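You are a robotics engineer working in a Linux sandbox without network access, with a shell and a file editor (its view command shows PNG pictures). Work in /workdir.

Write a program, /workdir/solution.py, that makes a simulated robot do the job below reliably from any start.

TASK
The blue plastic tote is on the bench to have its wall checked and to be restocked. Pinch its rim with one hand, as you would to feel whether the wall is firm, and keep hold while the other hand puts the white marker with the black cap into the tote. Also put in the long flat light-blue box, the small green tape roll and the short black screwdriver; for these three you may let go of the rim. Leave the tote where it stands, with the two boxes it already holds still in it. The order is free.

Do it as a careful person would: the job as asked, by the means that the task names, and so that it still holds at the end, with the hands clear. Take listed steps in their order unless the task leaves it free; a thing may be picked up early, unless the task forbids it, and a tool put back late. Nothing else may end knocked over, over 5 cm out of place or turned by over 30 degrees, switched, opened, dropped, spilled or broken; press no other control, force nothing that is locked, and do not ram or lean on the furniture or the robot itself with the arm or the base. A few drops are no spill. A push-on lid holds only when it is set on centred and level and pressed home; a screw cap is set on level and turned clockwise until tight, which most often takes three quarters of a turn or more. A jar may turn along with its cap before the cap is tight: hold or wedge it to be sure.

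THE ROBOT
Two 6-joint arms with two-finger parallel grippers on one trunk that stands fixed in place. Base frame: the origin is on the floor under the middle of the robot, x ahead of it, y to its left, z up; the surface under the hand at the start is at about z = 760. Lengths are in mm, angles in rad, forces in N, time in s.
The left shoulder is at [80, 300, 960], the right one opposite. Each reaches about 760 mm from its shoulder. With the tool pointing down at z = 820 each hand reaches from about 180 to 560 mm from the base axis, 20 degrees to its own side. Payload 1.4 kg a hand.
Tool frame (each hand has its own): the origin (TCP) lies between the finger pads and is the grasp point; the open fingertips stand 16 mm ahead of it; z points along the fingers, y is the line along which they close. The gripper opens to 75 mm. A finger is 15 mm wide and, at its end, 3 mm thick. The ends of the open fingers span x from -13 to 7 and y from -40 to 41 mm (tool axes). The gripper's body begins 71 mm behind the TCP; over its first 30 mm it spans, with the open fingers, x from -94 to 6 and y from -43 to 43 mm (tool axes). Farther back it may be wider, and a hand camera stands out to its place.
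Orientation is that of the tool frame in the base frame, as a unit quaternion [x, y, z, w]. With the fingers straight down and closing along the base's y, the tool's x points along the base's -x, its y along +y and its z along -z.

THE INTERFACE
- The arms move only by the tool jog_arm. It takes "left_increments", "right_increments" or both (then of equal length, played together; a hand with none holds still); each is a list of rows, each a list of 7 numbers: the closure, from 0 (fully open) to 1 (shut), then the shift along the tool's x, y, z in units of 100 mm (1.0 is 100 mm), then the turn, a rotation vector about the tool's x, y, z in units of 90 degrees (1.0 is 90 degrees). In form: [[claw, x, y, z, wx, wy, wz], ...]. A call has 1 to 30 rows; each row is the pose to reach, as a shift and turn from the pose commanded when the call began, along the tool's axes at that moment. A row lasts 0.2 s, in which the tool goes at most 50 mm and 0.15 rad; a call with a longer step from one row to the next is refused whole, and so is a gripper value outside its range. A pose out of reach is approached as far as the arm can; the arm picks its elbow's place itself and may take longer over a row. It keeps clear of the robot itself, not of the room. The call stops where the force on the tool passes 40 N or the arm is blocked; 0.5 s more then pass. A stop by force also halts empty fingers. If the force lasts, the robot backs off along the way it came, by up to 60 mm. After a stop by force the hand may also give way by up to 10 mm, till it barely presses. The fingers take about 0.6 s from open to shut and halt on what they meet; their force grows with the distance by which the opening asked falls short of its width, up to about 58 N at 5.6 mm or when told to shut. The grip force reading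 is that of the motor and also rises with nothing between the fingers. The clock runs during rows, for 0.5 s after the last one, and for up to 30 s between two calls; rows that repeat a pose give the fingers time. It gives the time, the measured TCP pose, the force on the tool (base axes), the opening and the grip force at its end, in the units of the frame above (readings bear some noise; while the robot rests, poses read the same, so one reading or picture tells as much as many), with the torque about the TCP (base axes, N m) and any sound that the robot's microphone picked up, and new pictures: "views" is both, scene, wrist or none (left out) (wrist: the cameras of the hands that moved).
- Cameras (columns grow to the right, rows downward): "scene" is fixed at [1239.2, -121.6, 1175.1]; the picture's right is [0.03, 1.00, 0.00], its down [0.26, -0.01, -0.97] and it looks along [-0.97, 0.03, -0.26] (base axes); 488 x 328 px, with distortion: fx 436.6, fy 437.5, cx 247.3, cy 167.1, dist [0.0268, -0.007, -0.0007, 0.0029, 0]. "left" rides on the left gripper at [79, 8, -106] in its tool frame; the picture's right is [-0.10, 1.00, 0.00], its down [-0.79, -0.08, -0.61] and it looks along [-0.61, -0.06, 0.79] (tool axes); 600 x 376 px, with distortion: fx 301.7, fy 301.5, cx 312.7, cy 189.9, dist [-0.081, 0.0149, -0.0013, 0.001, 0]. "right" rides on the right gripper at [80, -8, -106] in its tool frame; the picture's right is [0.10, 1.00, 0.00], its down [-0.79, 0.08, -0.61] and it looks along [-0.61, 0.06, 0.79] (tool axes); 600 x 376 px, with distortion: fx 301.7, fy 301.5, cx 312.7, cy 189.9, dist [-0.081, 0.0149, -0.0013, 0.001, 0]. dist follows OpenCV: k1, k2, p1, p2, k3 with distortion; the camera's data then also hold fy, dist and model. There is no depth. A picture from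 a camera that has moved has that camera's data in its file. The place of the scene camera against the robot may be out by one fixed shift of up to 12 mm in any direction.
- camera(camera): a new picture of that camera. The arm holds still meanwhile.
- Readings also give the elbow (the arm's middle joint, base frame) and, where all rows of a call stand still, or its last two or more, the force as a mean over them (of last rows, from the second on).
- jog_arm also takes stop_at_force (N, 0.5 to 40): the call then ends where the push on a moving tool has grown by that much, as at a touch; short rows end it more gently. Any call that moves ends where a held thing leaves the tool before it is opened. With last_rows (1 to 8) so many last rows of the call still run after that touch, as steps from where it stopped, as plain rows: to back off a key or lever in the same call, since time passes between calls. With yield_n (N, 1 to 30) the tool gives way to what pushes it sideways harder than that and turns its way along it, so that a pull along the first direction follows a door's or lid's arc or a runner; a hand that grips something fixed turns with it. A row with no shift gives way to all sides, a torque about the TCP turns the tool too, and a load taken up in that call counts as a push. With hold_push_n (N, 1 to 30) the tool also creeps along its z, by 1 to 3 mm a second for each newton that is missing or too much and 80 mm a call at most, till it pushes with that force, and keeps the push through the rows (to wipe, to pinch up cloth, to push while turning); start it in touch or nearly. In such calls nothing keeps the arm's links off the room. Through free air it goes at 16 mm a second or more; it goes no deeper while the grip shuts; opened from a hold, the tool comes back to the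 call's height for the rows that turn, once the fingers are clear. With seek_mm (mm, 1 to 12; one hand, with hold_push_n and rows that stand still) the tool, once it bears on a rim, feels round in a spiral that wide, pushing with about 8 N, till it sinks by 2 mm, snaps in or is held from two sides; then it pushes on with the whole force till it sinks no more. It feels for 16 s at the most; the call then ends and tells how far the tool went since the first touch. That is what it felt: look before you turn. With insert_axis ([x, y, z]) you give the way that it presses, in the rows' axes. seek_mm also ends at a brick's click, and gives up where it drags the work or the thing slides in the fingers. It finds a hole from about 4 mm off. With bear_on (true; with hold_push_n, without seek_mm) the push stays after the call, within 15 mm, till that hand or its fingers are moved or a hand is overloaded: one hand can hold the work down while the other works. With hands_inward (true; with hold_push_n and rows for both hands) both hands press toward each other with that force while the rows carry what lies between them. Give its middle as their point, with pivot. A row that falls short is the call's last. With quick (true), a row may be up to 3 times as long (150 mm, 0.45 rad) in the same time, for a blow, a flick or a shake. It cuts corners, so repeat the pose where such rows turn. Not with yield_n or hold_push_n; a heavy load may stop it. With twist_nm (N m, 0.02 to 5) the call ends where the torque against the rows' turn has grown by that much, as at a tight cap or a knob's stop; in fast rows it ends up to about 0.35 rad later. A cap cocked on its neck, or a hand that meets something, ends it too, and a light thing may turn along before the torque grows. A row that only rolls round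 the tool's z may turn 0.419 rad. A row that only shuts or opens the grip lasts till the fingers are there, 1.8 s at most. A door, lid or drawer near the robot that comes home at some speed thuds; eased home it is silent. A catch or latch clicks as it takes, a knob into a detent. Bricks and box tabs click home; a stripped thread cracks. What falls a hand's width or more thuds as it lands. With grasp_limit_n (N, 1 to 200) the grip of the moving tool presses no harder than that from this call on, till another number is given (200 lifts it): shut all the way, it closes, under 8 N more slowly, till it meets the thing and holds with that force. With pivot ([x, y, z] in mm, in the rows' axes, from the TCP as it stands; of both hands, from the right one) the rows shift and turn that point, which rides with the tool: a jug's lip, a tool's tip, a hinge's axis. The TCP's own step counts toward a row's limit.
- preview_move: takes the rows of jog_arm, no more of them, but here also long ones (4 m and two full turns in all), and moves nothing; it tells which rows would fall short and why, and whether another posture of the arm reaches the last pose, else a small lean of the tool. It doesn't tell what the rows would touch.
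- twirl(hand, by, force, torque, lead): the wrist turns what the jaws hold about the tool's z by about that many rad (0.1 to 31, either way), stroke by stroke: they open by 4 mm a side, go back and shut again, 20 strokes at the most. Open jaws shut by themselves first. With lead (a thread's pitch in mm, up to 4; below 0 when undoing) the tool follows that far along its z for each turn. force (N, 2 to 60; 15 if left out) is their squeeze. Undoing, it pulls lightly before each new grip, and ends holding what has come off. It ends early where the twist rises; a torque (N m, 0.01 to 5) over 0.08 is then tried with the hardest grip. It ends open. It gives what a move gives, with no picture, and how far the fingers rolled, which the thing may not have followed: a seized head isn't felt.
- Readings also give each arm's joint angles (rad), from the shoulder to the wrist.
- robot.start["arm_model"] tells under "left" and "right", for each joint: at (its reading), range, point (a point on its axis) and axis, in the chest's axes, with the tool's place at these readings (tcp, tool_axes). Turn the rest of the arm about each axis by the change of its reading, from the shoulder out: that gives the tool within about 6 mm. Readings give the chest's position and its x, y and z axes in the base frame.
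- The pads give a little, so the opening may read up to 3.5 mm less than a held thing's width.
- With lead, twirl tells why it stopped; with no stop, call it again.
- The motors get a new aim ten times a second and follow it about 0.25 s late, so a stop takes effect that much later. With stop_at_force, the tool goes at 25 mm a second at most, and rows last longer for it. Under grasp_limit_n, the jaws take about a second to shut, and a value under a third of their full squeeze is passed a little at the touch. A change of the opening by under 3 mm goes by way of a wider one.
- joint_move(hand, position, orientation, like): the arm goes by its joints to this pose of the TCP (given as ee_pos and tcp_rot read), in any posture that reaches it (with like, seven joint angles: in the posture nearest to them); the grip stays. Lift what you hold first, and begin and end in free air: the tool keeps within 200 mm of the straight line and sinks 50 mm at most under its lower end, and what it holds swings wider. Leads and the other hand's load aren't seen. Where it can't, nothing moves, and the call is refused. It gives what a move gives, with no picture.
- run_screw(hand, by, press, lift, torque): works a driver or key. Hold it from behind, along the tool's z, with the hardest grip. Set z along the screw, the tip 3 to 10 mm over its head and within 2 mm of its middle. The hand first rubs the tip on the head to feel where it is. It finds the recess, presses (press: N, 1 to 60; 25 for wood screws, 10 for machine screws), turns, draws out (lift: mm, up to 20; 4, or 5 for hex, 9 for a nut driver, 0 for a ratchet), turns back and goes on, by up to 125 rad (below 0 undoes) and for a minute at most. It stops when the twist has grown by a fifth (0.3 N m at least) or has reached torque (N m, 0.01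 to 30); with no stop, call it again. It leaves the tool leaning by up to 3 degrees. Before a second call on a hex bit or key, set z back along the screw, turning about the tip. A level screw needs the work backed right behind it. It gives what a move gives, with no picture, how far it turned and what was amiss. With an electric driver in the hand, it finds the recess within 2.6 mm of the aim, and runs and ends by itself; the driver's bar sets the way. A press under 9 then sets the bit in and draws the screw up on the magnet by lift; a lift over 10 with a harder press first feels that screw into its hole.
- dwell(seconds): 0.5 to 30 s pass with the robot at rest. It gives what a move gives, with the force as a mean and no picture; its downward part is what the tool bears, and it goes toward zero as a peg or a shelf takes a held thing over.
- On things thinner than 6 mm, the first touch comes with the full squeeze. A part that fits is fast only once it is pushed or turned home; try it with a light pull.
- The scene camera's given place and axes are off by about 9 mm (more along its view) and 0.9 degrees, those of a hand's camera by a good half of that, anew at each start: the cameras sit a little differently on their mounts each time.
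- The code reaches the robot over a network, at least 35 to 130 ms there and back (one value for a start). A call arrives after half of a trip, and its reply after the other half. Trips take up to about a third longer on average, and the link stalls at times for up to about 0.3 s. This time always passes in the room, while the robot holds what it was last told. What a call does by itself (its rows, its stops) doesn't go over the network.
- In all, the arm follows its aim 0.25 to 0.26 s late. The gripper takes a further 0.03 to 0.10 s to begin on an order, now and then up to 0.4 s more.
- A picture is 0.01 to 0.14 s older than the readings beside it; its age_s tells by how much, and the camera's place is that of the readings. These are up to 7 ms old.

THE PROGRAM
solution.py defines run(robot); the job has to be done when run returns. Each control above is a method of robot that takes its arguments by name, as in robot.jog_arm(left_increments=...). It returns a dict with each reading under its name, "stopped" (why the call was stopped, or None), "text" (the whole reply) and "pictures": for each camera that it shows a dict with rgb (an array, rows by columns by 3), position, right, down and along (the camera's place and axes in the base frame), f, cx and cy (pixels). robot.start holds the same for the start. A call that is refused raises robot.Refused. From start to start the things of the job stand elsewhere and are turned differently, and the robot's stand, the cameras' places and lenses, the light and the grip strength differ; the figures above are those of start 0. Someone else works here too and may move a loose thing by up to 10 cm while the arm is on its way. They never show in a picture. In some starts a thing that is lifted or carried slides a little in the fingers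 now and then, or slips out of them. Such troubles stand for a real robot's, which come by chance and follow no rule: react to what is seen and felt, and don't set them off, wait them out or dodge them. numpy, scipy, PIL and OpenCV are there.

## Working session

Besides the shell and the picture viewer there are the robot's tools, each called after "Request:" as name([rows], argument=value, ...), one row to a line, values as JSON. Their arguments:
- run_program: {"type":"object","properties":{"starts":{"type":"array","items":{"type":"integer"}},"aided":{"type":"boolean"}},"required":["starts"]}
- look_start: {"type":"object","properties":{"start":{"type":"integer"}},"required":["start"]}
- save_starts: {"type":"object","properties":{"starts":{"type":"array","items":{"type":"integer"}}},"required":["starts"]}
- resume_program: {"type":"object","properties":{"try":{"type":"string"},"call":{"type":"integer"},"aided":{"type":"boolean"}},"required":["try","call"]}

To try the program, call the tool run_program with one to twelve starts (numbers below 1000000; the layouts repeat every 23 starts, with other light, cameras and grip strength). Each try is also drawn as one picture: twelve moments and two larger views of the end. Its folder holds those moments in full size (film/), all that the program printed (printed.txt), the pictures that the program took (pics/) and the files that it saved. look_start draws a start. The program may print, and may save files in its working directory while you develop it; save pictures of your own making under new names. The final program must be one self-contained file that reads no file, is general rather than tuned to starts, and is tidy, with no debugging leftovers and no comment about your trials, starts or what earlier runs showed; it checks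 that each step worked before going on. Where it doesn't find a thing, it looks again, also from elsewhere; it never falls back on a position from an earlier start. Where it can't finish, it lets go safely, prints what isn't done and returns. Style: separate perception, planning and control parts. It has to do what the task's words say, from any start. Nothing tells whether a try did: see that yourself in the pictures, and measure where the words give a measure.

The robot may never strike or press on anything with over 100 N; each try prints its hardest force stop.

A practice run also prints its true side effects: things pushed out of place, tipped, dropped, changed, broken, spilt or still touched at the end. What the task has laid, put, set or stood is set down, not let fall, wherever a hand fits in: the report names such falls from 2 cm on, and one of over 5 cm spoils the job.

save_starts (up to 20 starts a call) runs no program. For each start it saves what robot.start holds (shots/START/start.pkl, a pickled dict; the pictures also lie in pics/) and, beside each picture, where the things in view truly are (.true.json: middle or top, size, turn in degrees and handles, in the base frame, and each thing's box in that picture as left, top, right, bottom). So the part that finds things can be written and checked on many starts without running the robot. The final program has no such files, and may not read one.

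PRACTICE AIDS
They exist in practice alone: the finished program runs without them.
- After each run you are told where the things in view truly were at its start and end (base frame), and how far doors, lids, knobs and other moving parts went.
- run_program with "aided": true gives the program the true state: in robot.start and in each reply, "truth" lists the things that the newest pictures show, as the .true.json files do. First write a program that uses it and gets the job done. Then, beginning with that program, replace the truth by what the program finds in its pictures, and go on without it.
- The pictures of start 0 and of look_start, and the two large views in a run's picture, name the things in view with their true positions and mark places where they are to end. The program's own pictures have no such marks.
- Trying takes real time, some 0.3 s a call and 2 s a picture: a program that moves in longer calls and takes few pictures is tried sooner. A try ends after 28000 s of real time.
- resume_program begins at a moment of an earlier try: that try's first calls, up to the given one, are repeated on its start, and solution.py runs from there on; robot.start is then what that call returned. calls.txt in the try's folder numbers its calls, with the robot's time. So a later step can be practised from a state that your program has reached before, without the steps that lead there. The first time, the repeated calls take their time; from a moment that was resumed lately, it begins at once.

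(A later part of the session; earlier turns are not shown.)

View /workdir/dev/m_scene_0.png

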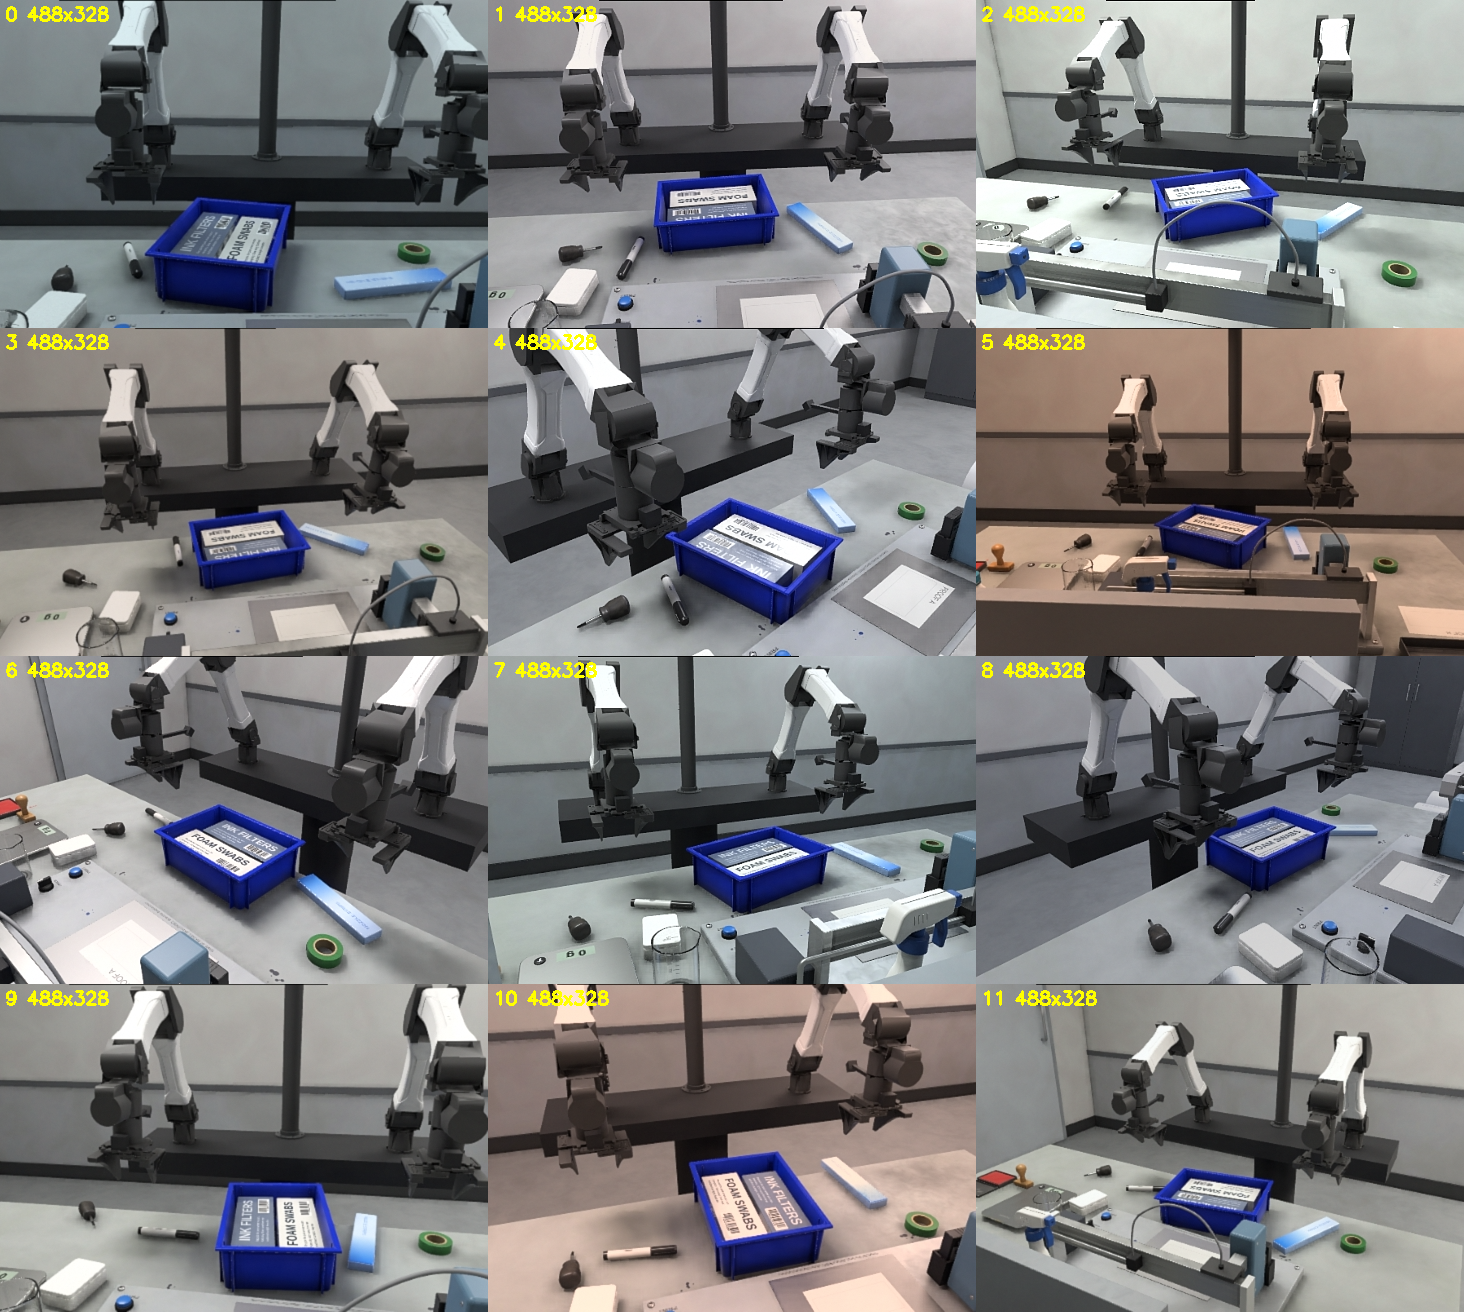

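View /workdir/dev/m_scene_12.png

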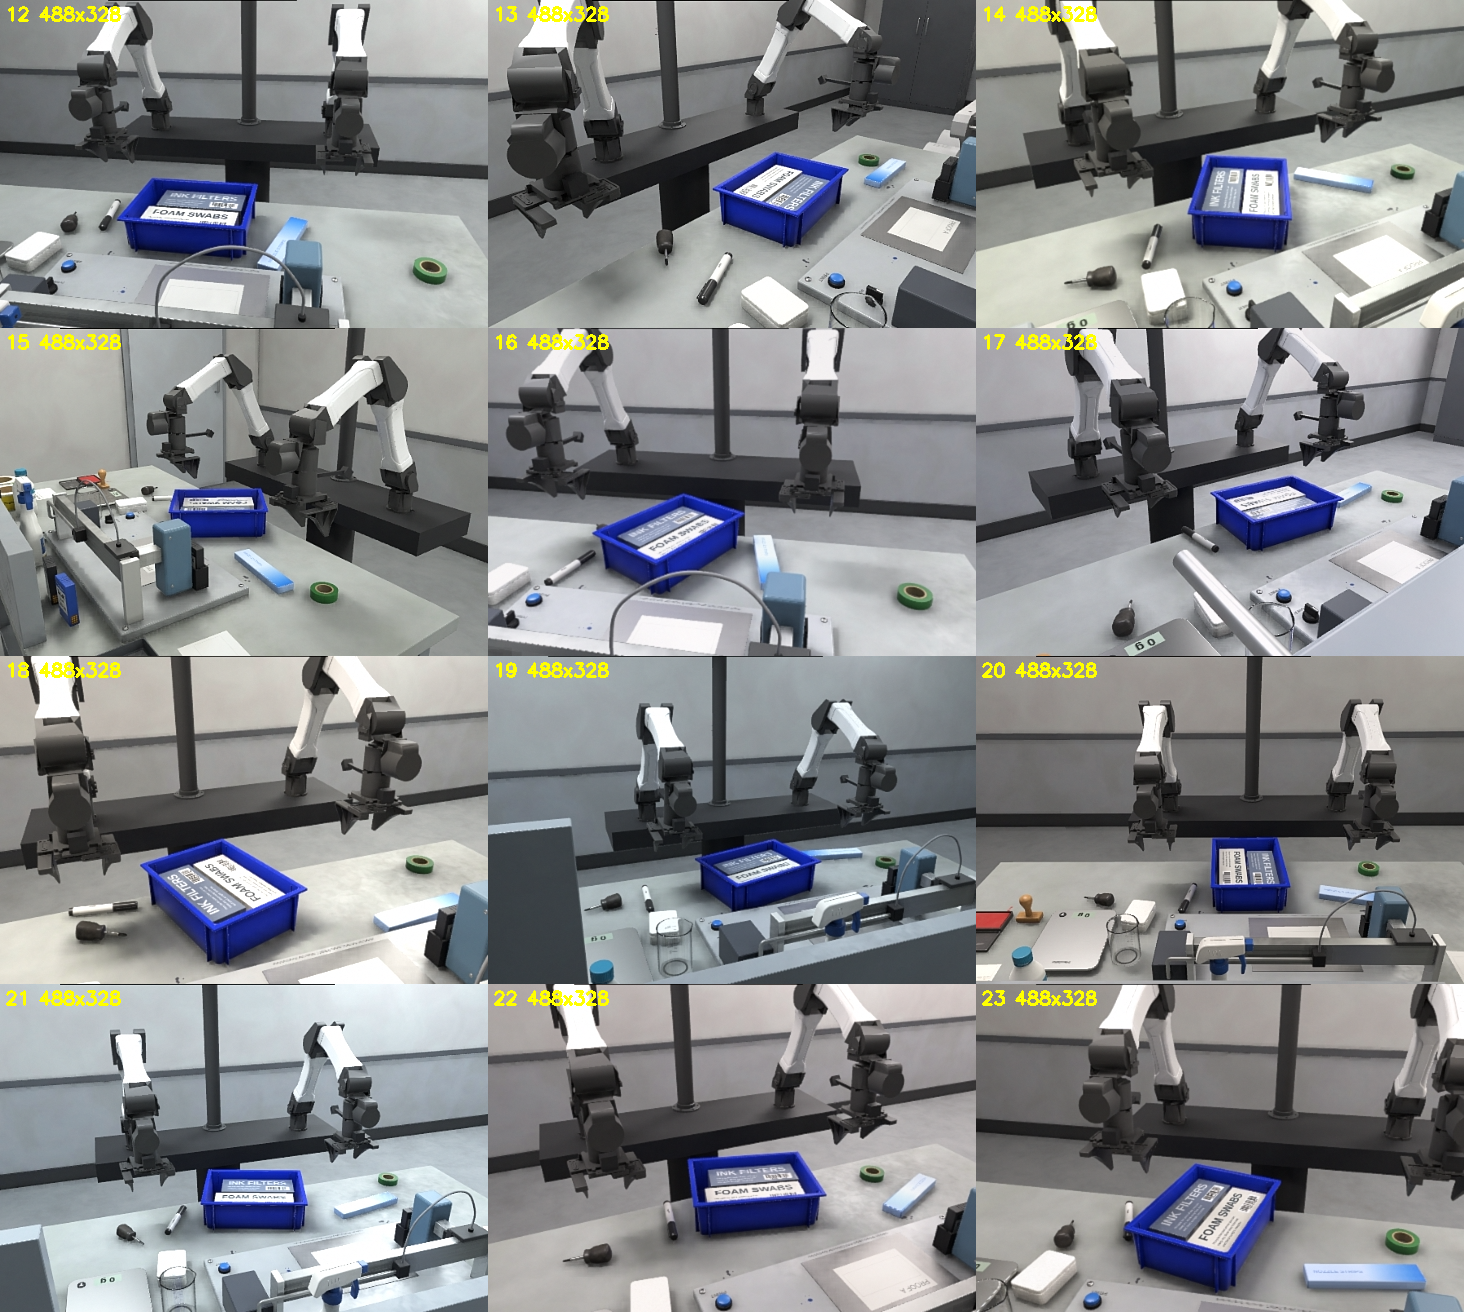

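View /workdir/dev/m_right_0.png

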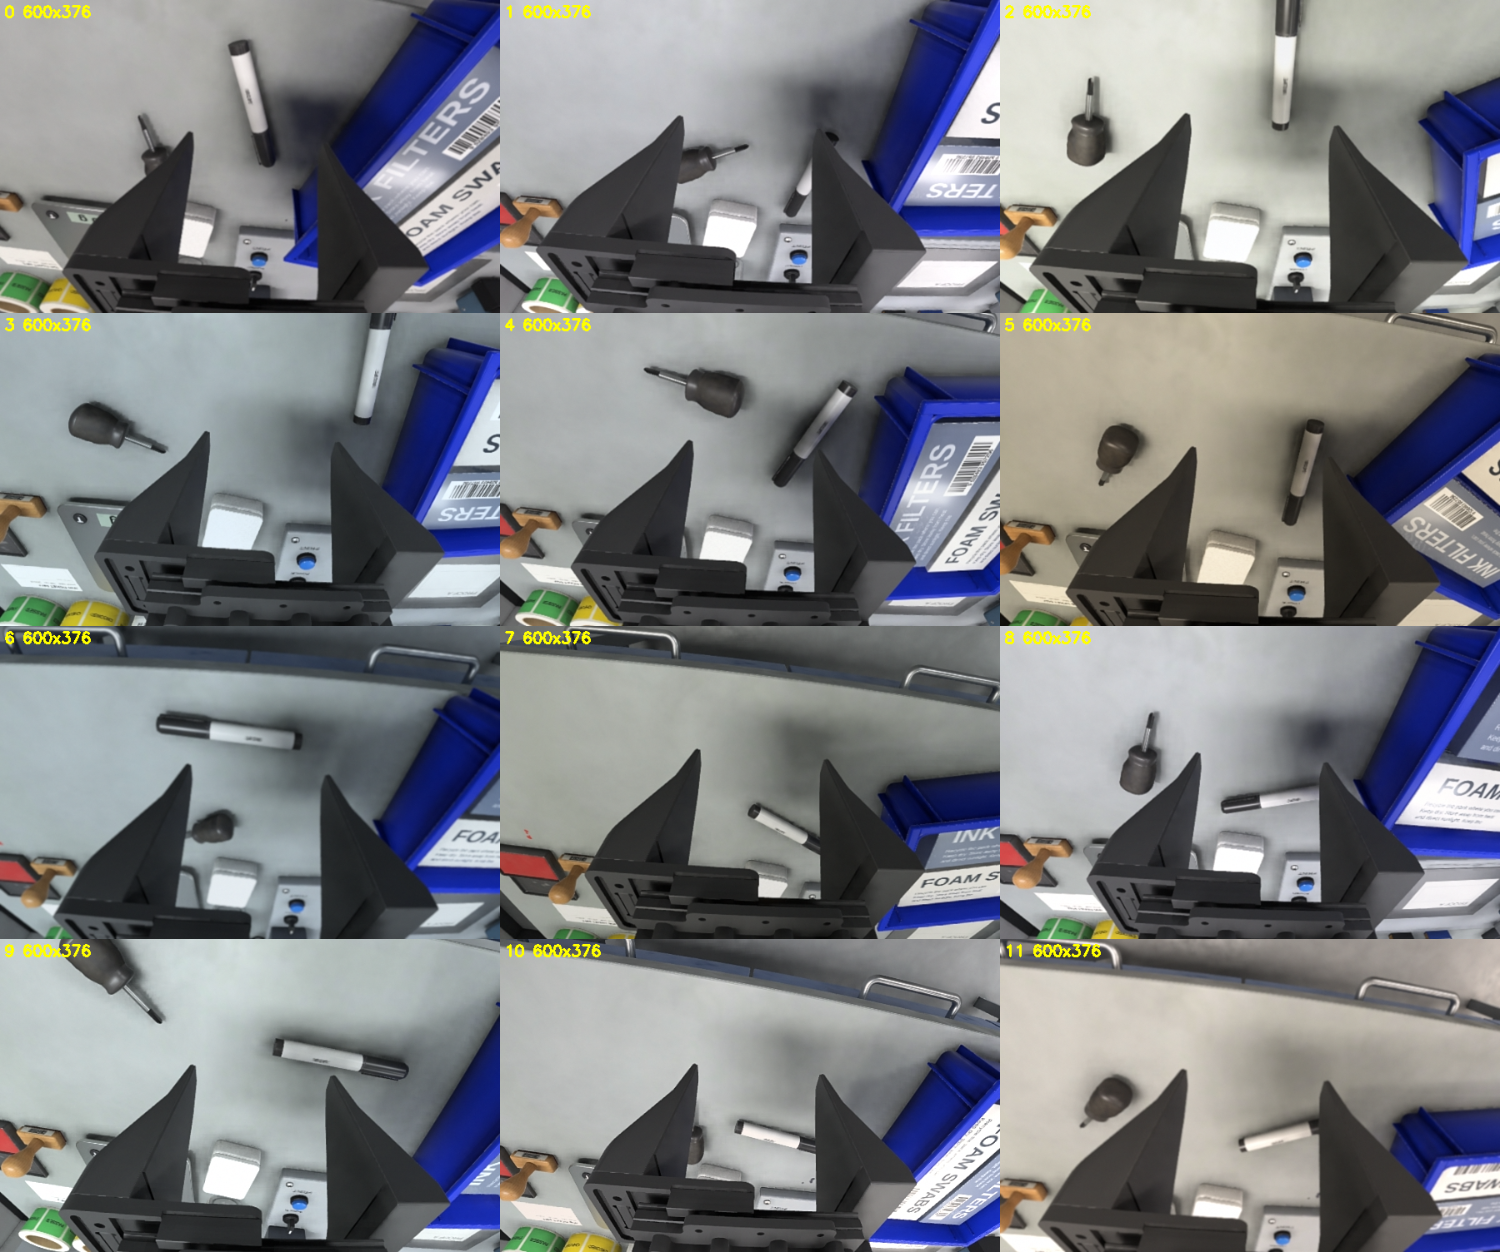

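View /workdir/dev/m_left_0.png

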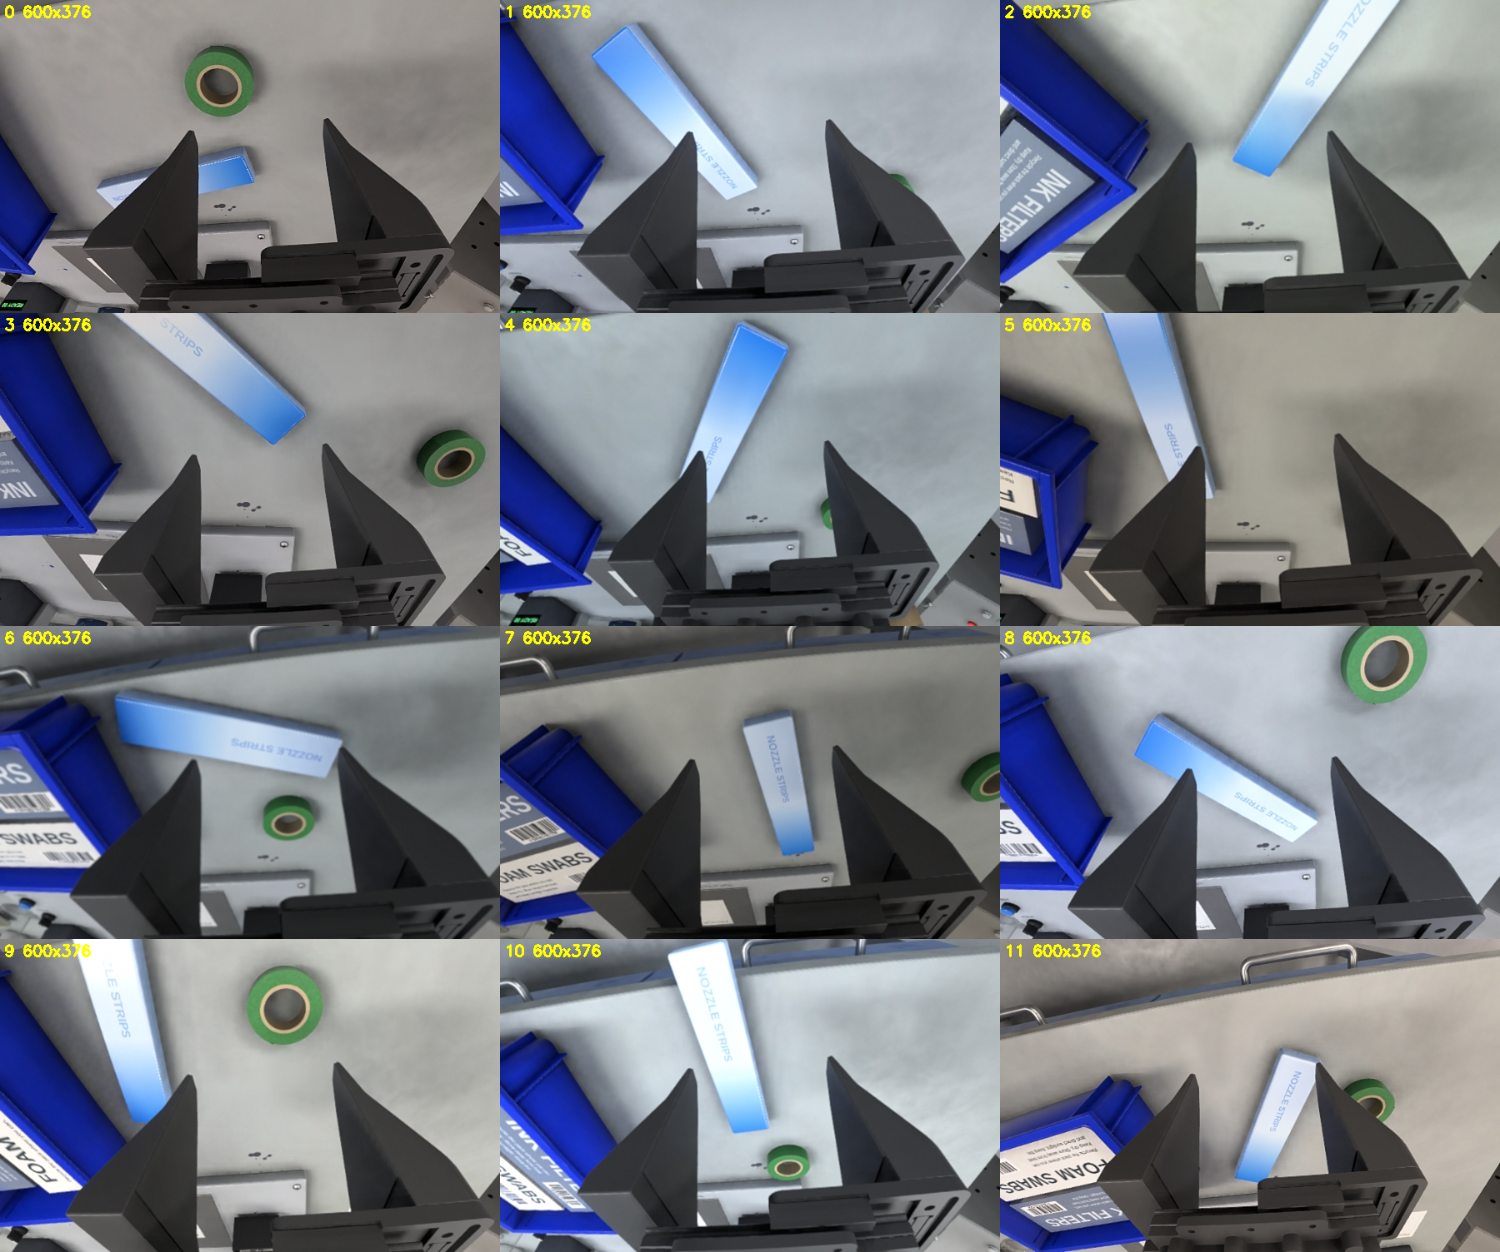

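```bash
cd /workdir; cat > dev/camerr.py <<'E'
import json,pickle,numpy as np,cv2
from scipy.optimize import least_squares
from scipy.spatial.transform import Rotation as Ro
def proj(P,p,R,pos):
    K=np.array([[p['f'],0,p['cx']],[0,p['fy'],p['cy']],[0,0,1]])
    Q=(P-pos)@R
    return cv2.projectPoints(Q,np.zeros(3),np.zeros(3),K,np.array(p['dist'],float))[0][:,0]
def corners(t):
    s=np.array(t['size'])/2
    c=np.array([[a,b,d] for a in(-1,1) for b in(-1,1) for d in (-1,1)])*s
    if t['name']=='insulating tape':
        a=np.linspace(0,6.283,60); c=np.array([[31*np.cos(x),31*np.sin(x),z] for x in a for z in(-9.5,9.5)])
    return Ro.from_euler('z',t['yaw'],degrees=True).apply(c)+t['centre']
for s in range(0,12):
    st=pickle.load(open(f'shots/{s}/start.pkl','rb'))
    for cam in ['scene','left','right']:
        p=st['pictures'][cam]
        d=json.load(open(f'shots/{s}/pics/000_{cam}.true.json'))
        R=np.array([p['right'],p['down'],p['along']]).T
        out=[]
        for t in d['things']:
            if 'box' in t and t['name'] in ['marker pen','nozzle strip box','insulating tape','stubby screwdriver','swab box']:
                uv=proj(corners(t),p,R,p['position'])
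                b=np.r_[uv.min(0),uv.max(0)]
                out.append(f"{t['name'][:6]} {np.round(np.array(t['box'])-b).astype(int)}")
        print(s,cam,round(p['f']),p['cx'],p['cy'],' '.join(out))
E
python3 dev/camerr.py; python3 - <<'E'
import pickle,numpy as np
from scipy.spatial.transform import Rotation as Ro
for s in range(12):
    st=pickle.load(open(f'/workdir/shots/{s}/start.pkl','rb'))
    for h in ['left','right']:
        p=st['pictures'][h]; R=Ro.from_quat(st[h+'_tcp_rot']).as_matrix()
        print(s,h,np.round(R.T@(p['position']-st[h+'_ee_pos']),1),np.round(R.T@p['along'],3),np.round(R.T@p['right'],3),p['f'],p['dist'],st[h+'_finger_gap'])
E
```

```text
0 scene 437 247.3 167.1 marker [-11  -1 -12  -2] nozzle [-5  4 -4  3] insula [-5  2 -4  4] stubby [-16  11 -17  -5] swab b [ -7   0  -7 -38]
0 left 302 312.7 189.9 nozzle [  6  -8  -1 -10] insula [-4 -9 -3 -9]
0 right 302 312.7 189.9 marker [ 8  1 -4 -6] stubby [ 31  -1 -24 -35] swab b [  35   63 -115   -1]
1 scene 384 247.3 167.1 marker [ 7  1  4 -1] nozzle [7 1 6 0] insula [9 0 8 1] stubby [ 8 11  3 -3] swab b [  5   1   5 -13]
1 left 302 312.7 189.9 nozzle [-4 -7 -5 -5] insula [ 31  -2  -4 -31]
1 right 302 312.7 189.9 marker [ -2 -10  -6 -14] stubby [ 17   7 -10 -20] swab b [  34  -15 -472  -17]
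2 scene 372 247.3 167.1 marker [-7  1 -7  0] nozzle [ 6 -2 -6 -1] insula [-5 -2 -4 -2] stubby [ -5   9 -11  -1] swab b [ -6  -1  -6 -13]
2 left 302 312.7 189.9 nozzle [-2 68  1 10] swab b [185 108 -48 -85]
2 right 302 312.7 189.9 marker [  1   0  -4 -12] stubby [  3   2 -17 -11] swab b [  47  172 -636  -15]
3 scene 363 247.3 167.1 marker [-3  2 -5  0] nozzle [-3  0 -6 -2] insula [-5 -2 -6 -2] stubby [ 0  3 -8 -6] swab b [ -4   0  -5 -10]
3 left 302 312.7 189.9 nozzle [48 90  1  9] insula [ -7  32 -10  30] swab b [479  91 -53 -63]
3 right 302 312.7 189.9 marker [ -1  67 -22   1] stubby [ 20  12  -1 -27] swab b [  34   17 -513   -6]
4 scene 435 247.3 167.1 marker [ -8   2 -11  -2] nozzle [ -9   1 -11  -1] insula [-12   0 -12  -1] stubby [ -6   6 -13  -7] swab b [ -9   1  -9 -11]
4 left 302 312.7 189.9 nozzle [  7   5  -4 -10] insula [ -8  -1 -53 -12] swab b [244 158 -47  -9]
4 right 302 312.7 189.9 marker [-1  6 -8 -9] stubby [ 17  22  -7 -11] swab b [  12   27 -134   -5]
5 scene 438 247.3 167.1 marker [ 3 -5  3 -8] nozzle [ 2 -6  1 -8] insula [  1 -10   0  -9] stubby [ 8 -4  1 -9] swab b [  2  -6   0 -23]
5 left 302 312.7 189.9 nozzle [  3 -11 -10 -12] swab b [394 102 -53 -18]
5 right 302 312.7 189.9 marker [ 1 17 -2 14] stubby [ 26  20  -6 -16] swab b [  46   76 -145   -8]
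6 scene 392 247.3 167.1 marker [  0  -6  -4 -10] nozzle [-1 -6 -3 -9] insula [-2 -8 -2 -8] stubby [  4  -4  -3 -11] swab b [  3  -6  -1 -35]
6 left 302 312.7 189.9 nozzle [ 1 -8 11 -8] insula [ 9 -5 10 -4] swab b [117  35 -34   1]
6 right 302 312.7 189.9 marker [-2 16 -3  0] stubby [ 36  14  -3 -16] swab b [  36   32 -108   -5]
7 scene 407 247.3 167.1 marker [ 7 -4  5 -9] nozzle [ 6 -2  4 -4] insula [ 4 -2  5 -2] stubby [ 17   5   4 -13] swab b [  8  -3  -4 -38]
7 left 302 312.7 189.9 nozzle [ 0 -6 -4 -8] insula [-4 -7 -6 -7] swab b [ 23  38 -66   6]
7 right 302 312.7 189.9 marker [  2   7 -20  -2] swab b [ 13  53 -88   5]
8 scene 368 247.3 167.1 marker [ -7  -7  -9 -12] nozzle [ 17  -4 -10  -6] insula [-7 -5 -7 -5] stubby [  4   4 -10 -17] swab b [ -3  -6 -15 -37]
8 left 302 312.7 189.9 nozzle [ 3 11  6  7] insula [ 0 -6  8  2] swab b [228  52 -42  19]
8 right 302 312.7 189.9 marker [  9   1 -16  -6] stubby [ 16  21 -12  -4] swab b [  25   11 -122  -21]
9 scene 427 247.3 167.1 marker [ 7  0  4 -5] nozzle [ 7 -2  6 -3] insula [ 7 -3  7 -2] stubby [ 8  0 -1 -7] swab b [  6  -2   4 -38]
9 left 302 312.7 189.9 nozzle [-2 21 -3  2] insula [ 1 -4  6 -1] swab b [184 152 -51   8]
9 right 302 312.7 189.9 marker [ 9 -1  7  0] stubby [ 25  -3  -6 -34] swab b [  33  215 -414   14]
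10 scene 428 247.3 167.1 marker [-4  0 -5 -6] nozzle [-3 -1 -5 -3] insula [-4 -1 -4 -2] stubby [-4  9 -7 -7] swab b [ -4  -3  -6 -30]
10 left 302 312.7 189.9 nozzle [ -9 -15  -1 -14] insula [  0 -12   1 -12] swab b [164  94 -19  -8]
10 right 302 312.7 189.9 marker [ -9   1 -38  -5] stubby [ 14  21 -13 -11] swab b [ 16  49 -53   3]
11 scene 438 247.3 167.1 marker [-1  6 -5  4] nozzle [ 0  7 -1  6] insula [0 7 0 7] stubby [ 0  6 -2  1] swab b [-1  6  0 -3]
11 left 302 312.7 189.9 nozzle [ 6 11 -8  4] insula [ 5  2 -5 -7] swab b [ 81  55 -35  20]
11 right 302 312.7 189.9 marker [-13  29 -55  11] stubby [  6  23 -26  -9] swab b [  26   74 -163   15]
0 left [  80.1    6.6 -105.8] [-0.61 -0.06  0.79] [-0.098  0.995  0.   ] 301.7 [-0.081   0.0149 -0.0013  0.001   0.    ] 75.0
0 right [  79.8   -7.  -105.5] [-0.61   0.059  0.791] [0.097 0.995 0.001] 301.7 [-0.081   0.0149 -0.0013  0.001   0.    ] 74.9
1 left [  78.6    6.5 -105.3] [-0.608 -0.06   0.791] [-0.097  0.995  0.001] 301.7 [-0.081   0.0149 -0.0013  0.001   0.    ] 75.4
1 right [  80.2   -8.6 -105.2] [-0.609  0.06   0.791] [0.099 0.995 0.   ] 301.7 [-0.081   0.0149 -0.0013  0.001   0.    ] 74.9
2 left [  80.9    8.  -105.5] [-0.61  -0.061  0.79 ] [-0.098  0.995  0.001] 301.7 [-0.081   0.0149 -0.0013  0.001   0.    ] 75.0
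2 right [  79.6   -7.4 -105.3] [-0.608  0.059  0.791] [0.096 0.995 0.   ] 301.7 [-0.081   0.0149 -0.0013  0.001   0.    ] 75.0
3 left [  79.9    9.3 -105.1] [-0.61  -0.062  0.79 ] [-0.099  0.995  0.001] 301.7 [-0.081   0.0149 -0.0013  0.001   0.    ] 75.2
3 right [  78.7   -7.8 -105. ] [-0.609  0.06   0.791] [ 0.097  0.995 -0.001] 301.7 [-0.081   0.0149 -0.0013  0.001   0.    ] 74.7
4 left [  80.     6.9 -105.6] [-0.61  -0.061  0.79 ] [-0.099  0.995  0.   ] 301.7 [-0.081   0.0149 -0.0013  0.001   0.    ] 75.0
4 right [  80.3   -7.4 -105.5] [-0.61  0.06  0.79] [ 0.096  0.995 -0.002] 301.7 [-0.081   0.0149 -0.0013  0.001   0.    ] 75.0
5 left [  79.9    7.  -105.6] [-0.61 -0.06  0.79] [-0.098  0.995 -0.   ] 301.7 [-0.081   0.0149 -0.0013  0.001   0.    ] 74.9
5 right [  80.1   -7.8 -105.3] [-0.611  0.061  0.789] [ 0.098  0.995 -0.001] 301.7 [-0.081   0.0149 -0.0013  0.001   0.    ] 74.9
6 left [  80.1    9.1 -105.6] [-0.609 -0.062  0.791] [-0.098  0.995  0.002] 301.7 [-0.081   0.0149 -0.0013  0.001   0.    ] 75.0
6 right [  78.8   -7.1 -105.1] [-0.609  0.059  0.791] [0.098 0.995 0.001] 301.7 [-0.081   0.0149 -0.0013  0.001   0.    ] 74.8
7 left [  79.     8.7 -105.7] [-0.61  -0.058  0.791] [-0.096  0.995 -0.001] 301.7 [-0.081   0.0149 -0.0013  0.001   0.    ] 75.2
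7 right [  79.2   -8.  -105.3] [-0.61  0.06  0.79] [0.099 0.995 0.001] 301.7 [-0.081   0.0149 -0.0013  0.001   0.    ] 75.0
8 left [  80.5    8.4 -105.3] [-0.61 -0.06  0.79] [-0.096  0.995  0.002] 301.7 [-0.081   0.0149 -0.0013  0.001   0.    ] 74.9
8 right [  79.4   -7.2 -105.4] [-0.61  0.06  0.79] [ 0.098  0.995 -0.   ] 301.7 [-0.081   0.0149 -0.0013  0.001   0.    ] 75.1
9 left [  79.9    8.9 -105.5] [-0.608 -0.061  0.792] [-0.098  0.995  0.001] 301.7 [-0.081   0.0149 -0.0013  0.001   0.    ] 75.0
9 right [  78.9   -7.5 -104.9] [-0.61  0.06  0.79] [0.098 0.995 0.   ] 301.7 [-0.081   0.0149 -0.0013  0.001   0.    ] 74.9
10 left [  79.8    6.7 -106. ] [-0.609 -0.059  0.791] [-0.099  0.995 -0.002] 301.7 [-0.081   0.0149 -0.0013  0.001   0.    ] 75.0
10 right [  80.    -8.1 -105.3] [-0.608  0.061  0.791] [ 0.098  0.995 -0.002] 301.7 [-0.081   0.0149 -0.0013  0.001   0.    ] 75.0
11 left [  78.5    8.2 -105.1] [-0.609 -0.059  0.791] [-0.099  0.995 -0.001] 301.7 [-0.081   0.0149 -0.0013  0.001   0.    ] 75.1
11 right [  79.1   -8.4 -105.9] [-0.608  0.06   0.792] [0.098 0.995 0.   ] 301.7 [-0.081   0.0149 -0.0013  0.001   0.    ] 75.1
```

```bash
cd /workdir; cat > dev/obst.py <<'E'
import json
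for s in range(23):
    T={}
    for c in ['scene','left','right']:
        for t in json.load(open(f'shots/{s}/pics/000_{c}.true.json'))['things']: T[t['name']]=t
    print(s,' '.join(f"{n[:9]}{[int(v) for v in T[n]['centre']]}" for n in ['ink cartridge','proof head','lint-free foam pad','lab beaker','bench scale','cartridge drawer','proof sheet','rubber stamp','ink pad'] if n in T))
E
python3 dev/obst.py
cat > solution.py <<'E'
import numpy as np, pickle
from scipy.spatial.transform import Rotation as Ro
DOWN=np.diag([-1.,1,-1])
def ori(yaw=0,pitch=0,roll=0):
    return Ro.from_euler('z',yaw,degrees=True).as_matrix()@Ro.from_euler('y',-pitch,degrees=True).as_matrix()@Ro.from_euler('x',roll,degrees=True).as_matrix()@DOWN
def run(robot):
    log=[]
    st=dict(robot.start)
    claw={'left':0,'right':0}
    def pose(h): return np.array(st[h+'_ee_pos']),Ro.from_quat(st[h+'_tcp_rot']).as_matrix()
    def go(tg,views='none',tag='',**kw):
        n=1
        for h,(p,R) in tg.items():
            p0,R0=pose(h)
            n=max(n,int(np.ceil(np.linalg.norm(p-p0)/35)),int(np.ceil(Ro.from_matrix(R0.T@R).magnitude()/0.12)))
        a={}
        for h,(p,R) in tg.items():
            p0,R0=pose(h)
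            d=R0.T@(np.array(p)-p0)/100; w=Ro.from_matrix(R0.T@R).as_rotvec()/(np.pi/2)
            a[h+'_increments']=[[claw[h],*map(float,d*k/n),*map(float,w*k/n)] for k in range(1,n+1)]
        r=robot.jog_arm(**a,views=views,**kw)
        st.update(r); log.append((tag,tg,dict(claw),r))
        for h,(p,R) in tg.items():
            p0,R0=pose(h)
            print(tag,h,r['stopped'],round(r['time_s'],1),'err',np.round(p0-p,1),np.round(Ro.from_matrix(R0@R.T).as_rotvec(degrees=True),1),r[h+'_contact_force'],r[h+'_joint angles'])
        return r
    log.append(('start',None,dict(claw),robot.start))
    seq=[(330,250,1000,0,10),(330,250,1000,-30,10),(330,250,1000,30,10),(400,200,1050,-30,20),(430,160,980,-45,0),(430,160,980,-90,0),(430,200,980,-90,15),(450,200,960,-20,0),(450,200,960,30,0),(450,200,960,70,0),(480,300,920,0,20),(450,300,860,0,0),(450,300,860,-70,0),(450,300,860,70,0),(400,300,950,0,0)]
    for i,(x,y,z,yaw,pi) in enumerate(seq):
        tg={'left':(np.array([x,y,z],float),ori(yaw,pi)),'right':(np.array([x,-y,z],float),ori(-yaw,pi))}
        go(tg,tag=f'm{i}')
        r=go(tg,views='wrist',tag=f'c{i}')
        if i==0: print(r['text']); print(r.keys())
    for c in [0.2,0.4,0.6,0.8,1.0]:
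        claw['left']=claw['right']=c
        r=go({h:pose(h) for h in claw},tag='g')
        r=go({h:pose(h) for h in claw},views='wrist',tag='g')
        print(c,r['left_finger_gap'],r['left_finger_force'],r['right_finger_gap'],r['right_finger_force'])
    pickle.dump(log,open('log.pkl','wb'))
E
```

```text
0 ink cartr[727, 210, 835] proof hea[792, 210, 865] lint-free[635, -375, 776] lab beake[770, -380, 807] bench sca[720, -520, 769] cartridge[480, -140, 609]
1 ink cartr[727, 260, 835] proof hea[792, 260, 865] lint-free[635, -325, 776] lab beake[770, -330, 807] bench sca[720, -470, 769] cartridge[480, -90, 609] rubber st[630, -615, 799]
2 proof hea[792, 260, 865] lint-free[635, -325, 776] lab beake[770, -330, 807] bench sca[720, -470, 769] proof she[740, 80, 782] rubber st[630, -615, 799]
3 ink cartr[677, 260, 835] proof hea[742, 260, 865] lint-free[585, -325, 776] lab beake[720, -330, 807] bench sca[670, -470, 769] proof she[690, 80, 782] rubber st[580, -615, 799]
4 ink cartr[727, 260, 835] proof hea[792, 260, 865] lint-free[635, -325, 776] lab beake[770, -330, 807] bench sca[720, -470, 769] cartridge[480, -90, 609]
5 ink cartr[727, 260, 835] proof hea[792, 260, 865] lint-free[635, -325, 776] lab beake[770, -330, 807] bench sca[720, -470, 769] cartridge[480, -90, 609]
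6 ink cartr[777, 260, 835] lint-free[685, -325, 776] bench sca[770, -470, 769] cartridge[530, -90, 609]
7 ink cartr[777, 310, 835] lint-free[685, -275, 776] bench sca[770, -420, 769] cartridge[530, -40, 609] rubber st[680, -565, 799]
8 ink cartr[727, 260, 835] proof hea[792, 260, 865] lint-free[635, -325, 776] lab beake[770, -330, 807] bench sca[720, -470, 769] cartridge[480, -90, 609] rubber st[630, -615, 799]
9 ink cartr[727, 260, 835] proof hea[792, 260, 865] lint-free[635, -325, 776] lab beake[770, -330, 807] bench sca[720, -470, 769] cartridge[480, -90, 609]
10 ink cartr[777, 260, 835] lint-free[685, -325, 776] bench sca[770, -470, 769] cartridge[530, -90, 609]
11 ink cartr[777, 260, 835] lint-free[685, -325, 776] lab beake[820, -330, 807] bench sca[770, -470, 769] cartridge[530, -90, 609]
12 ink cartr[777, 210, 835] lint-free[685, -375, 776] lab beake[820, -380, 807] bench sca[770, -520, 769] cartridge[530, -140, 609]
13 ink cartr[727, 210, 835] proof hea[792, 210, 865] lint-free[635, -375, 776] bench sca[720, -520, 769] proof she[740, 30, 782] ink pad[685, -770, 768]
14 ink cartr[727, 310, 835] proof hea[792, 310, 865] lint-free[635, -275, 776] lab beake[770, -280, 807] bench sca[720, -420, 769] cartridge[480, -40, 609] rubber st[630, -565, 799]
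15 ink cartr[677, 210, 835] proof hea[742, 210, 865] lint-free[585, -375, 776] lab beake[720, -380, 807] bench sca[670, -520, 769] proof she[755, 440, 760]
16 proof hea[792, 260, 865] lint-free[635, -325, 776] lab beake[770, -330, 807] bench sca[720, -470, 769] cartridge[480, -90, 609]
17 ink cartr[777, 310, 835] lint-free[685, -275, 776] bench sca[770, -420, 769] cartridge[530, -40, 609] rubber st[680, -565, 799]
18 ink cartr[727, 260, 835] proof hea[792, 260, 865] lint-free[635, -325, 776] lab beake[770, -330, 807] bench sca[720, -470, 769] cartridge[480, -90, 609]
19 ink cartr[727, 210, 835] proof hea[792, 210, 865] lint-free[635, -375, 776] lab beake[770, -380, 807] bench sca[720, -520, 769] cartridge[480, -140, 609]
20 ink cartr[677, 260, 835] proof hea[742, 260, 865] lint-free[585, -325, 776] lab beake[720, -330, 807] bench sca[670, -470, 769] rubber st[580, -615, 799]
21 ink cartr[727, 310, 835] lint-free[635, -275, 776] lab beake[770, -280, 807] bench sca[720, -420, 769] cartridge[480, -40, 609] rubber st[630, -565, 799]
22 ink cartr[727, 310, 835] proof hea[792, 310, 865] lint-free[635, -275, 776] lab beake[770, -280, 807] bench sca[720, -420, 769] cartridge[480, -40, 609] rubber st[630, -565, 799]
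```

Request:
run_program(starts=[0], aided=true)

```text
start 0: the program ran to its end; ended at 56 s after 40 calls; force stops 0; side effects: none; picture: runs/003_start0/film.png
truly, at the start (base frame, mm): marker pen middle [432.0, -302.0, 769.0], turned 20.0 degrees; blue tote middle [455.0, -116.0, 804.0], turned 77.0 degrees; nozzle strip box middle [526.0, 177.0, 770.0], turned 100.0 degrees; insulating tape middle [405.0, 265.0, 769.0], turned -84.0 degrees; stubby screwdriver middle [498.0, -407.0, 776.0], turned -164.0 degrees; filter box middle [435.0, -156.0, 795.0], turned 167.0 degrees; swab box middle [465.0, -74.0, 795.0], turned 167.0 degrees; lint-free foam pad middle [635.0, -375.0, 776.0]; blue print button middle [685.0, -262.0, 788.0], slid to -0.0 (shut 0.0, open 4.0); cartridge drawer middle [480.0, -140.0, 609.0], slid to 0.0 (shut 0.0, open 340.0); ink cartridge middle [727.0, 210.0, 835.0], turned -90.0 degrees; proof printer power switch middle [750.0, -262.0, 790.0], turned to 90.0 degrees (shut 0.0, open 90.0); bench scale tare button middle [634.0, -575.0, 779.0], slid to -0.0 (shut 0.0, open 2.0); lab beaker middle [770.0, -380.0, 807.0], turned -90.0 degrees; proof head middle [792.0, 210.0, 865.0], slid to 0.0 (shut 0.0, open 350.0); bench scale middle [720.0, -520.0, 769.0], turned -90.0 degrees
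truly, at the end (base frame, mm): marker pen middle [432.0, -302.0, 769.0], turned 20.0 degrees; blue tote middle [455.0, -116.0, 804.0], turned 77.0 degrees; nozzle strip box middle [526.0, 177.0, 770.0], turned 100.0 degrees; insulating tape middle [405.0, 265.0, 769.0], turned -84.0 degrees; stubby screwdriver middle [498.0, -407.0, 776.0], turned -164.0 degrees; filter box middle [435.0, -156.0, 795.0], turned 167.0 degrees; swab box middle [465.0, -74.0, 795.0], turned 167.0 degrees; lint-free foam pad middle [635.0, -375.0, 776.0]; blue print button middle [685.0, -262.0, 788.0], slid to -0.0 (shut 0.0, open 4.0); ink cartridge middle [727.0, 210.0, 835.0], turned -90.0 degrees; proof printer power switch middle [750.0, -262.0, 790.0], turned to 90.0 degrees (shut 0.0, open 90.0); cartridge drawer middle [480.0, -140.0, 609.0], slid to 0.0 (shut 0.0, open 340.0); bench scale tare button middle [634.0, -575.0, 779.0], slid to -0.0 (shut 0.0, open 2.0); lab beaker middle [770.0, -380.0, 807.0], turned -90.0 degrees; proof head middle [792.0, 210.0, 865.0], slid to 0.0 (shut 0.0, open 350.0); bench scale middle [720.0, -520.0, 769.0], turned -90.0 degrees
truly, parts that move: blue print button slides from 0 (shut) to 4 (open) mm: -0 at the start, -0 to -0 on the way, -0 at the end; cartridge drawer slides from 0 (shut) to 340 (open) mm: 0 at the start, 0 to 0 on the way, 0 at the end; proof printer power switch turns from 0 (shut) to 90 (open) degrees: 90 at the start, 90 to 90 on the way, 90 at the end; bench scale tare button slides from 0 (shut) to 2 (open) mm: -0 at the start, -0 to -0 on the way, -0 at the end; proof head slides from 0 (shut) to 350 (open) mm: 0 at the start, 0 to 0 on the way, 0 at the end; tool drawer slides from 0 (shut) to 340 (open) mm: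 0 at the start, 0 to 0 on the way, 0 at the end
, 1.571, -0.002]
c14 right None 46.9 err [1.7 0.5 3.9] [-0.1 -1.  -0.1] [4.2, 0.2, 1.2] [0.002, 0.428, 0.0, 1.405, 1.292, 1.573, 0.003]
g left None 47.9 err [0.1 0.3 1. ] [ 0.  -0.2  0. ] [-1.4, 0.2, -1.1] [-0.002, 0.435, 0.0, 1.401, 1.299, 1.571, -0.002]
g right None 47.9 err [-0.7  0.   0.2] [-0.   0.2  0.1] [3.2, -0.5, 1.4] [0.002, 0.428, 0.0, 1.405, 1.297, 1.573, 0.002]
g left None 48.7 err [ 0.1 -0.3  0.1] [ 0.   0.  -0.1] [3.1, -0.9, 0.1] [0.0, 0.435, 0.0, 1.401, 1.299, 1.571, -0.002]
g right None 48.7 err [-0.1  0.   0. ] [0. 0. 0.] [3.2, -0.4, 0.5] [0.002, 0.428, 0.0, 1.405, 1.297, 1.573, 0.002]
0.2 59.9 0.1 60.0 0.0
g left None 49.7 err [ 0.  -0.1  0. ] [0. 0. 0.] [2.0, 0.0, 0.0] [0.0, 0.435, 0.0, 1.401, 1.299, 1.571, -0.002]
g right None 49.7 err [ 0.  -0.2  0. ] [-0.   0.   0.1] [2.5, -0.4, 1.7] [0.002, 0.428, 0.0, 1.405, 1.297, 1.573, 0.0]
g left None 50.5 err [0. 0. 0.] [0. 0. 0.] [2.5, 0.2, 0.7] [0.0, 0.435, 0.0, 1.401, 1.299, 1.571, -0.002]
g right None 50.5 err [0. 0. 0.] [0. 0. 0.] [2.8, 0.5, 0.7] [0.002, 0.428, 0.0, 1.405, 1.297, 1.573, 0.0]
0.4 45.1 0.2 45.2 0.0
g left None 51.5 err [0.  0.  0.1] [0. 0. 0.] [3.6, 0.4, -0.2] [0.0, 0.435, 0.0, 1.401, 1.299, 1.571, -0.002]
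g right None 51.5 err [0. 0. 0.] [-0.   0.   0.1] [3.1, -0.2, 0.6] [0.002, 0.428, 0.0, 1.405, 1.297, 1.573, 0.0]
g left None 52.5 err [ 0.  -0.1  0. ] [0. 0. 0.] [2.3, -0.9, -0.6] [0.0, 0.435, 0.0, 1.401, 1.299, 1.571, -0.002]
g right None 52.5 err [0. 0. 0.] [0. 0. 0.] [3.4, -0.5, -0.1] [0.002, 0.428, 0.0, 1.405, 1.297, 1.573, 0.0]
0.6 30.1 0.0 29.9 0.0
g left None 53.5 err [0. 0. 0.] [0. 0. 0.] [2.4, 0.3, -0.5] [0.0, 0.435, 0.0, 1.401, 1.299, 1.571, -0.002]
g right None 53.5 err [0.  0.2 0. ] [0. 0. 0.] [3.0, -0.5, 0.7] [0.002, 0.428, 0.0, 1.405, 1.297, 1.573, -0.002]
g left None 54.3 err [0. 0. 0.] [0. 0. 0.] [3.2, 0.0, -0.9] [0.0, 0.435, 0.0, 1.401, 1.299, 1.571, -0.002]
g right None 54.3 err [-0.1  0.   0. ] [0. 0. 0.] [2.5, 0.1, -0.1] [0.002, 0.428, 0.0, 1.405, 1.295, 1.573, -0.002]
0.8 15.0 0.0 15.0 0.0
g left None 55.3 err [ 0.  -0.2  0.3] [0. 0. 0.] [2.0, 0.7, 0.2] [0.0, 0.435, 0.0, 1.401, 1.299, 1.571, -0.002]
g right None 55.3 err [ 0.  -0.3  0. ] [0. 0. 0.] [3.8, -0.2, 0.7] [0.002, 0.428, 0.0, 1.405, 1.295, 1.573, -0.003]
g left None 56.1 err [0.  0.  0.1] [0. 0. 0.] [2.0, 0.9, -0.1] [0.0, 0.435, 0.0, 1.401, 1.299, 1.571, -0.002]
g right None 56.1 err [0. 0. 0.] [0. 0. 0.] [4.4, -0.2, 0.8] [0.002, 0.426, 0.0, 1.405, 1.295, 1.573, -0.003]
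1.0 0.0 44.4 0.0 44.4
```

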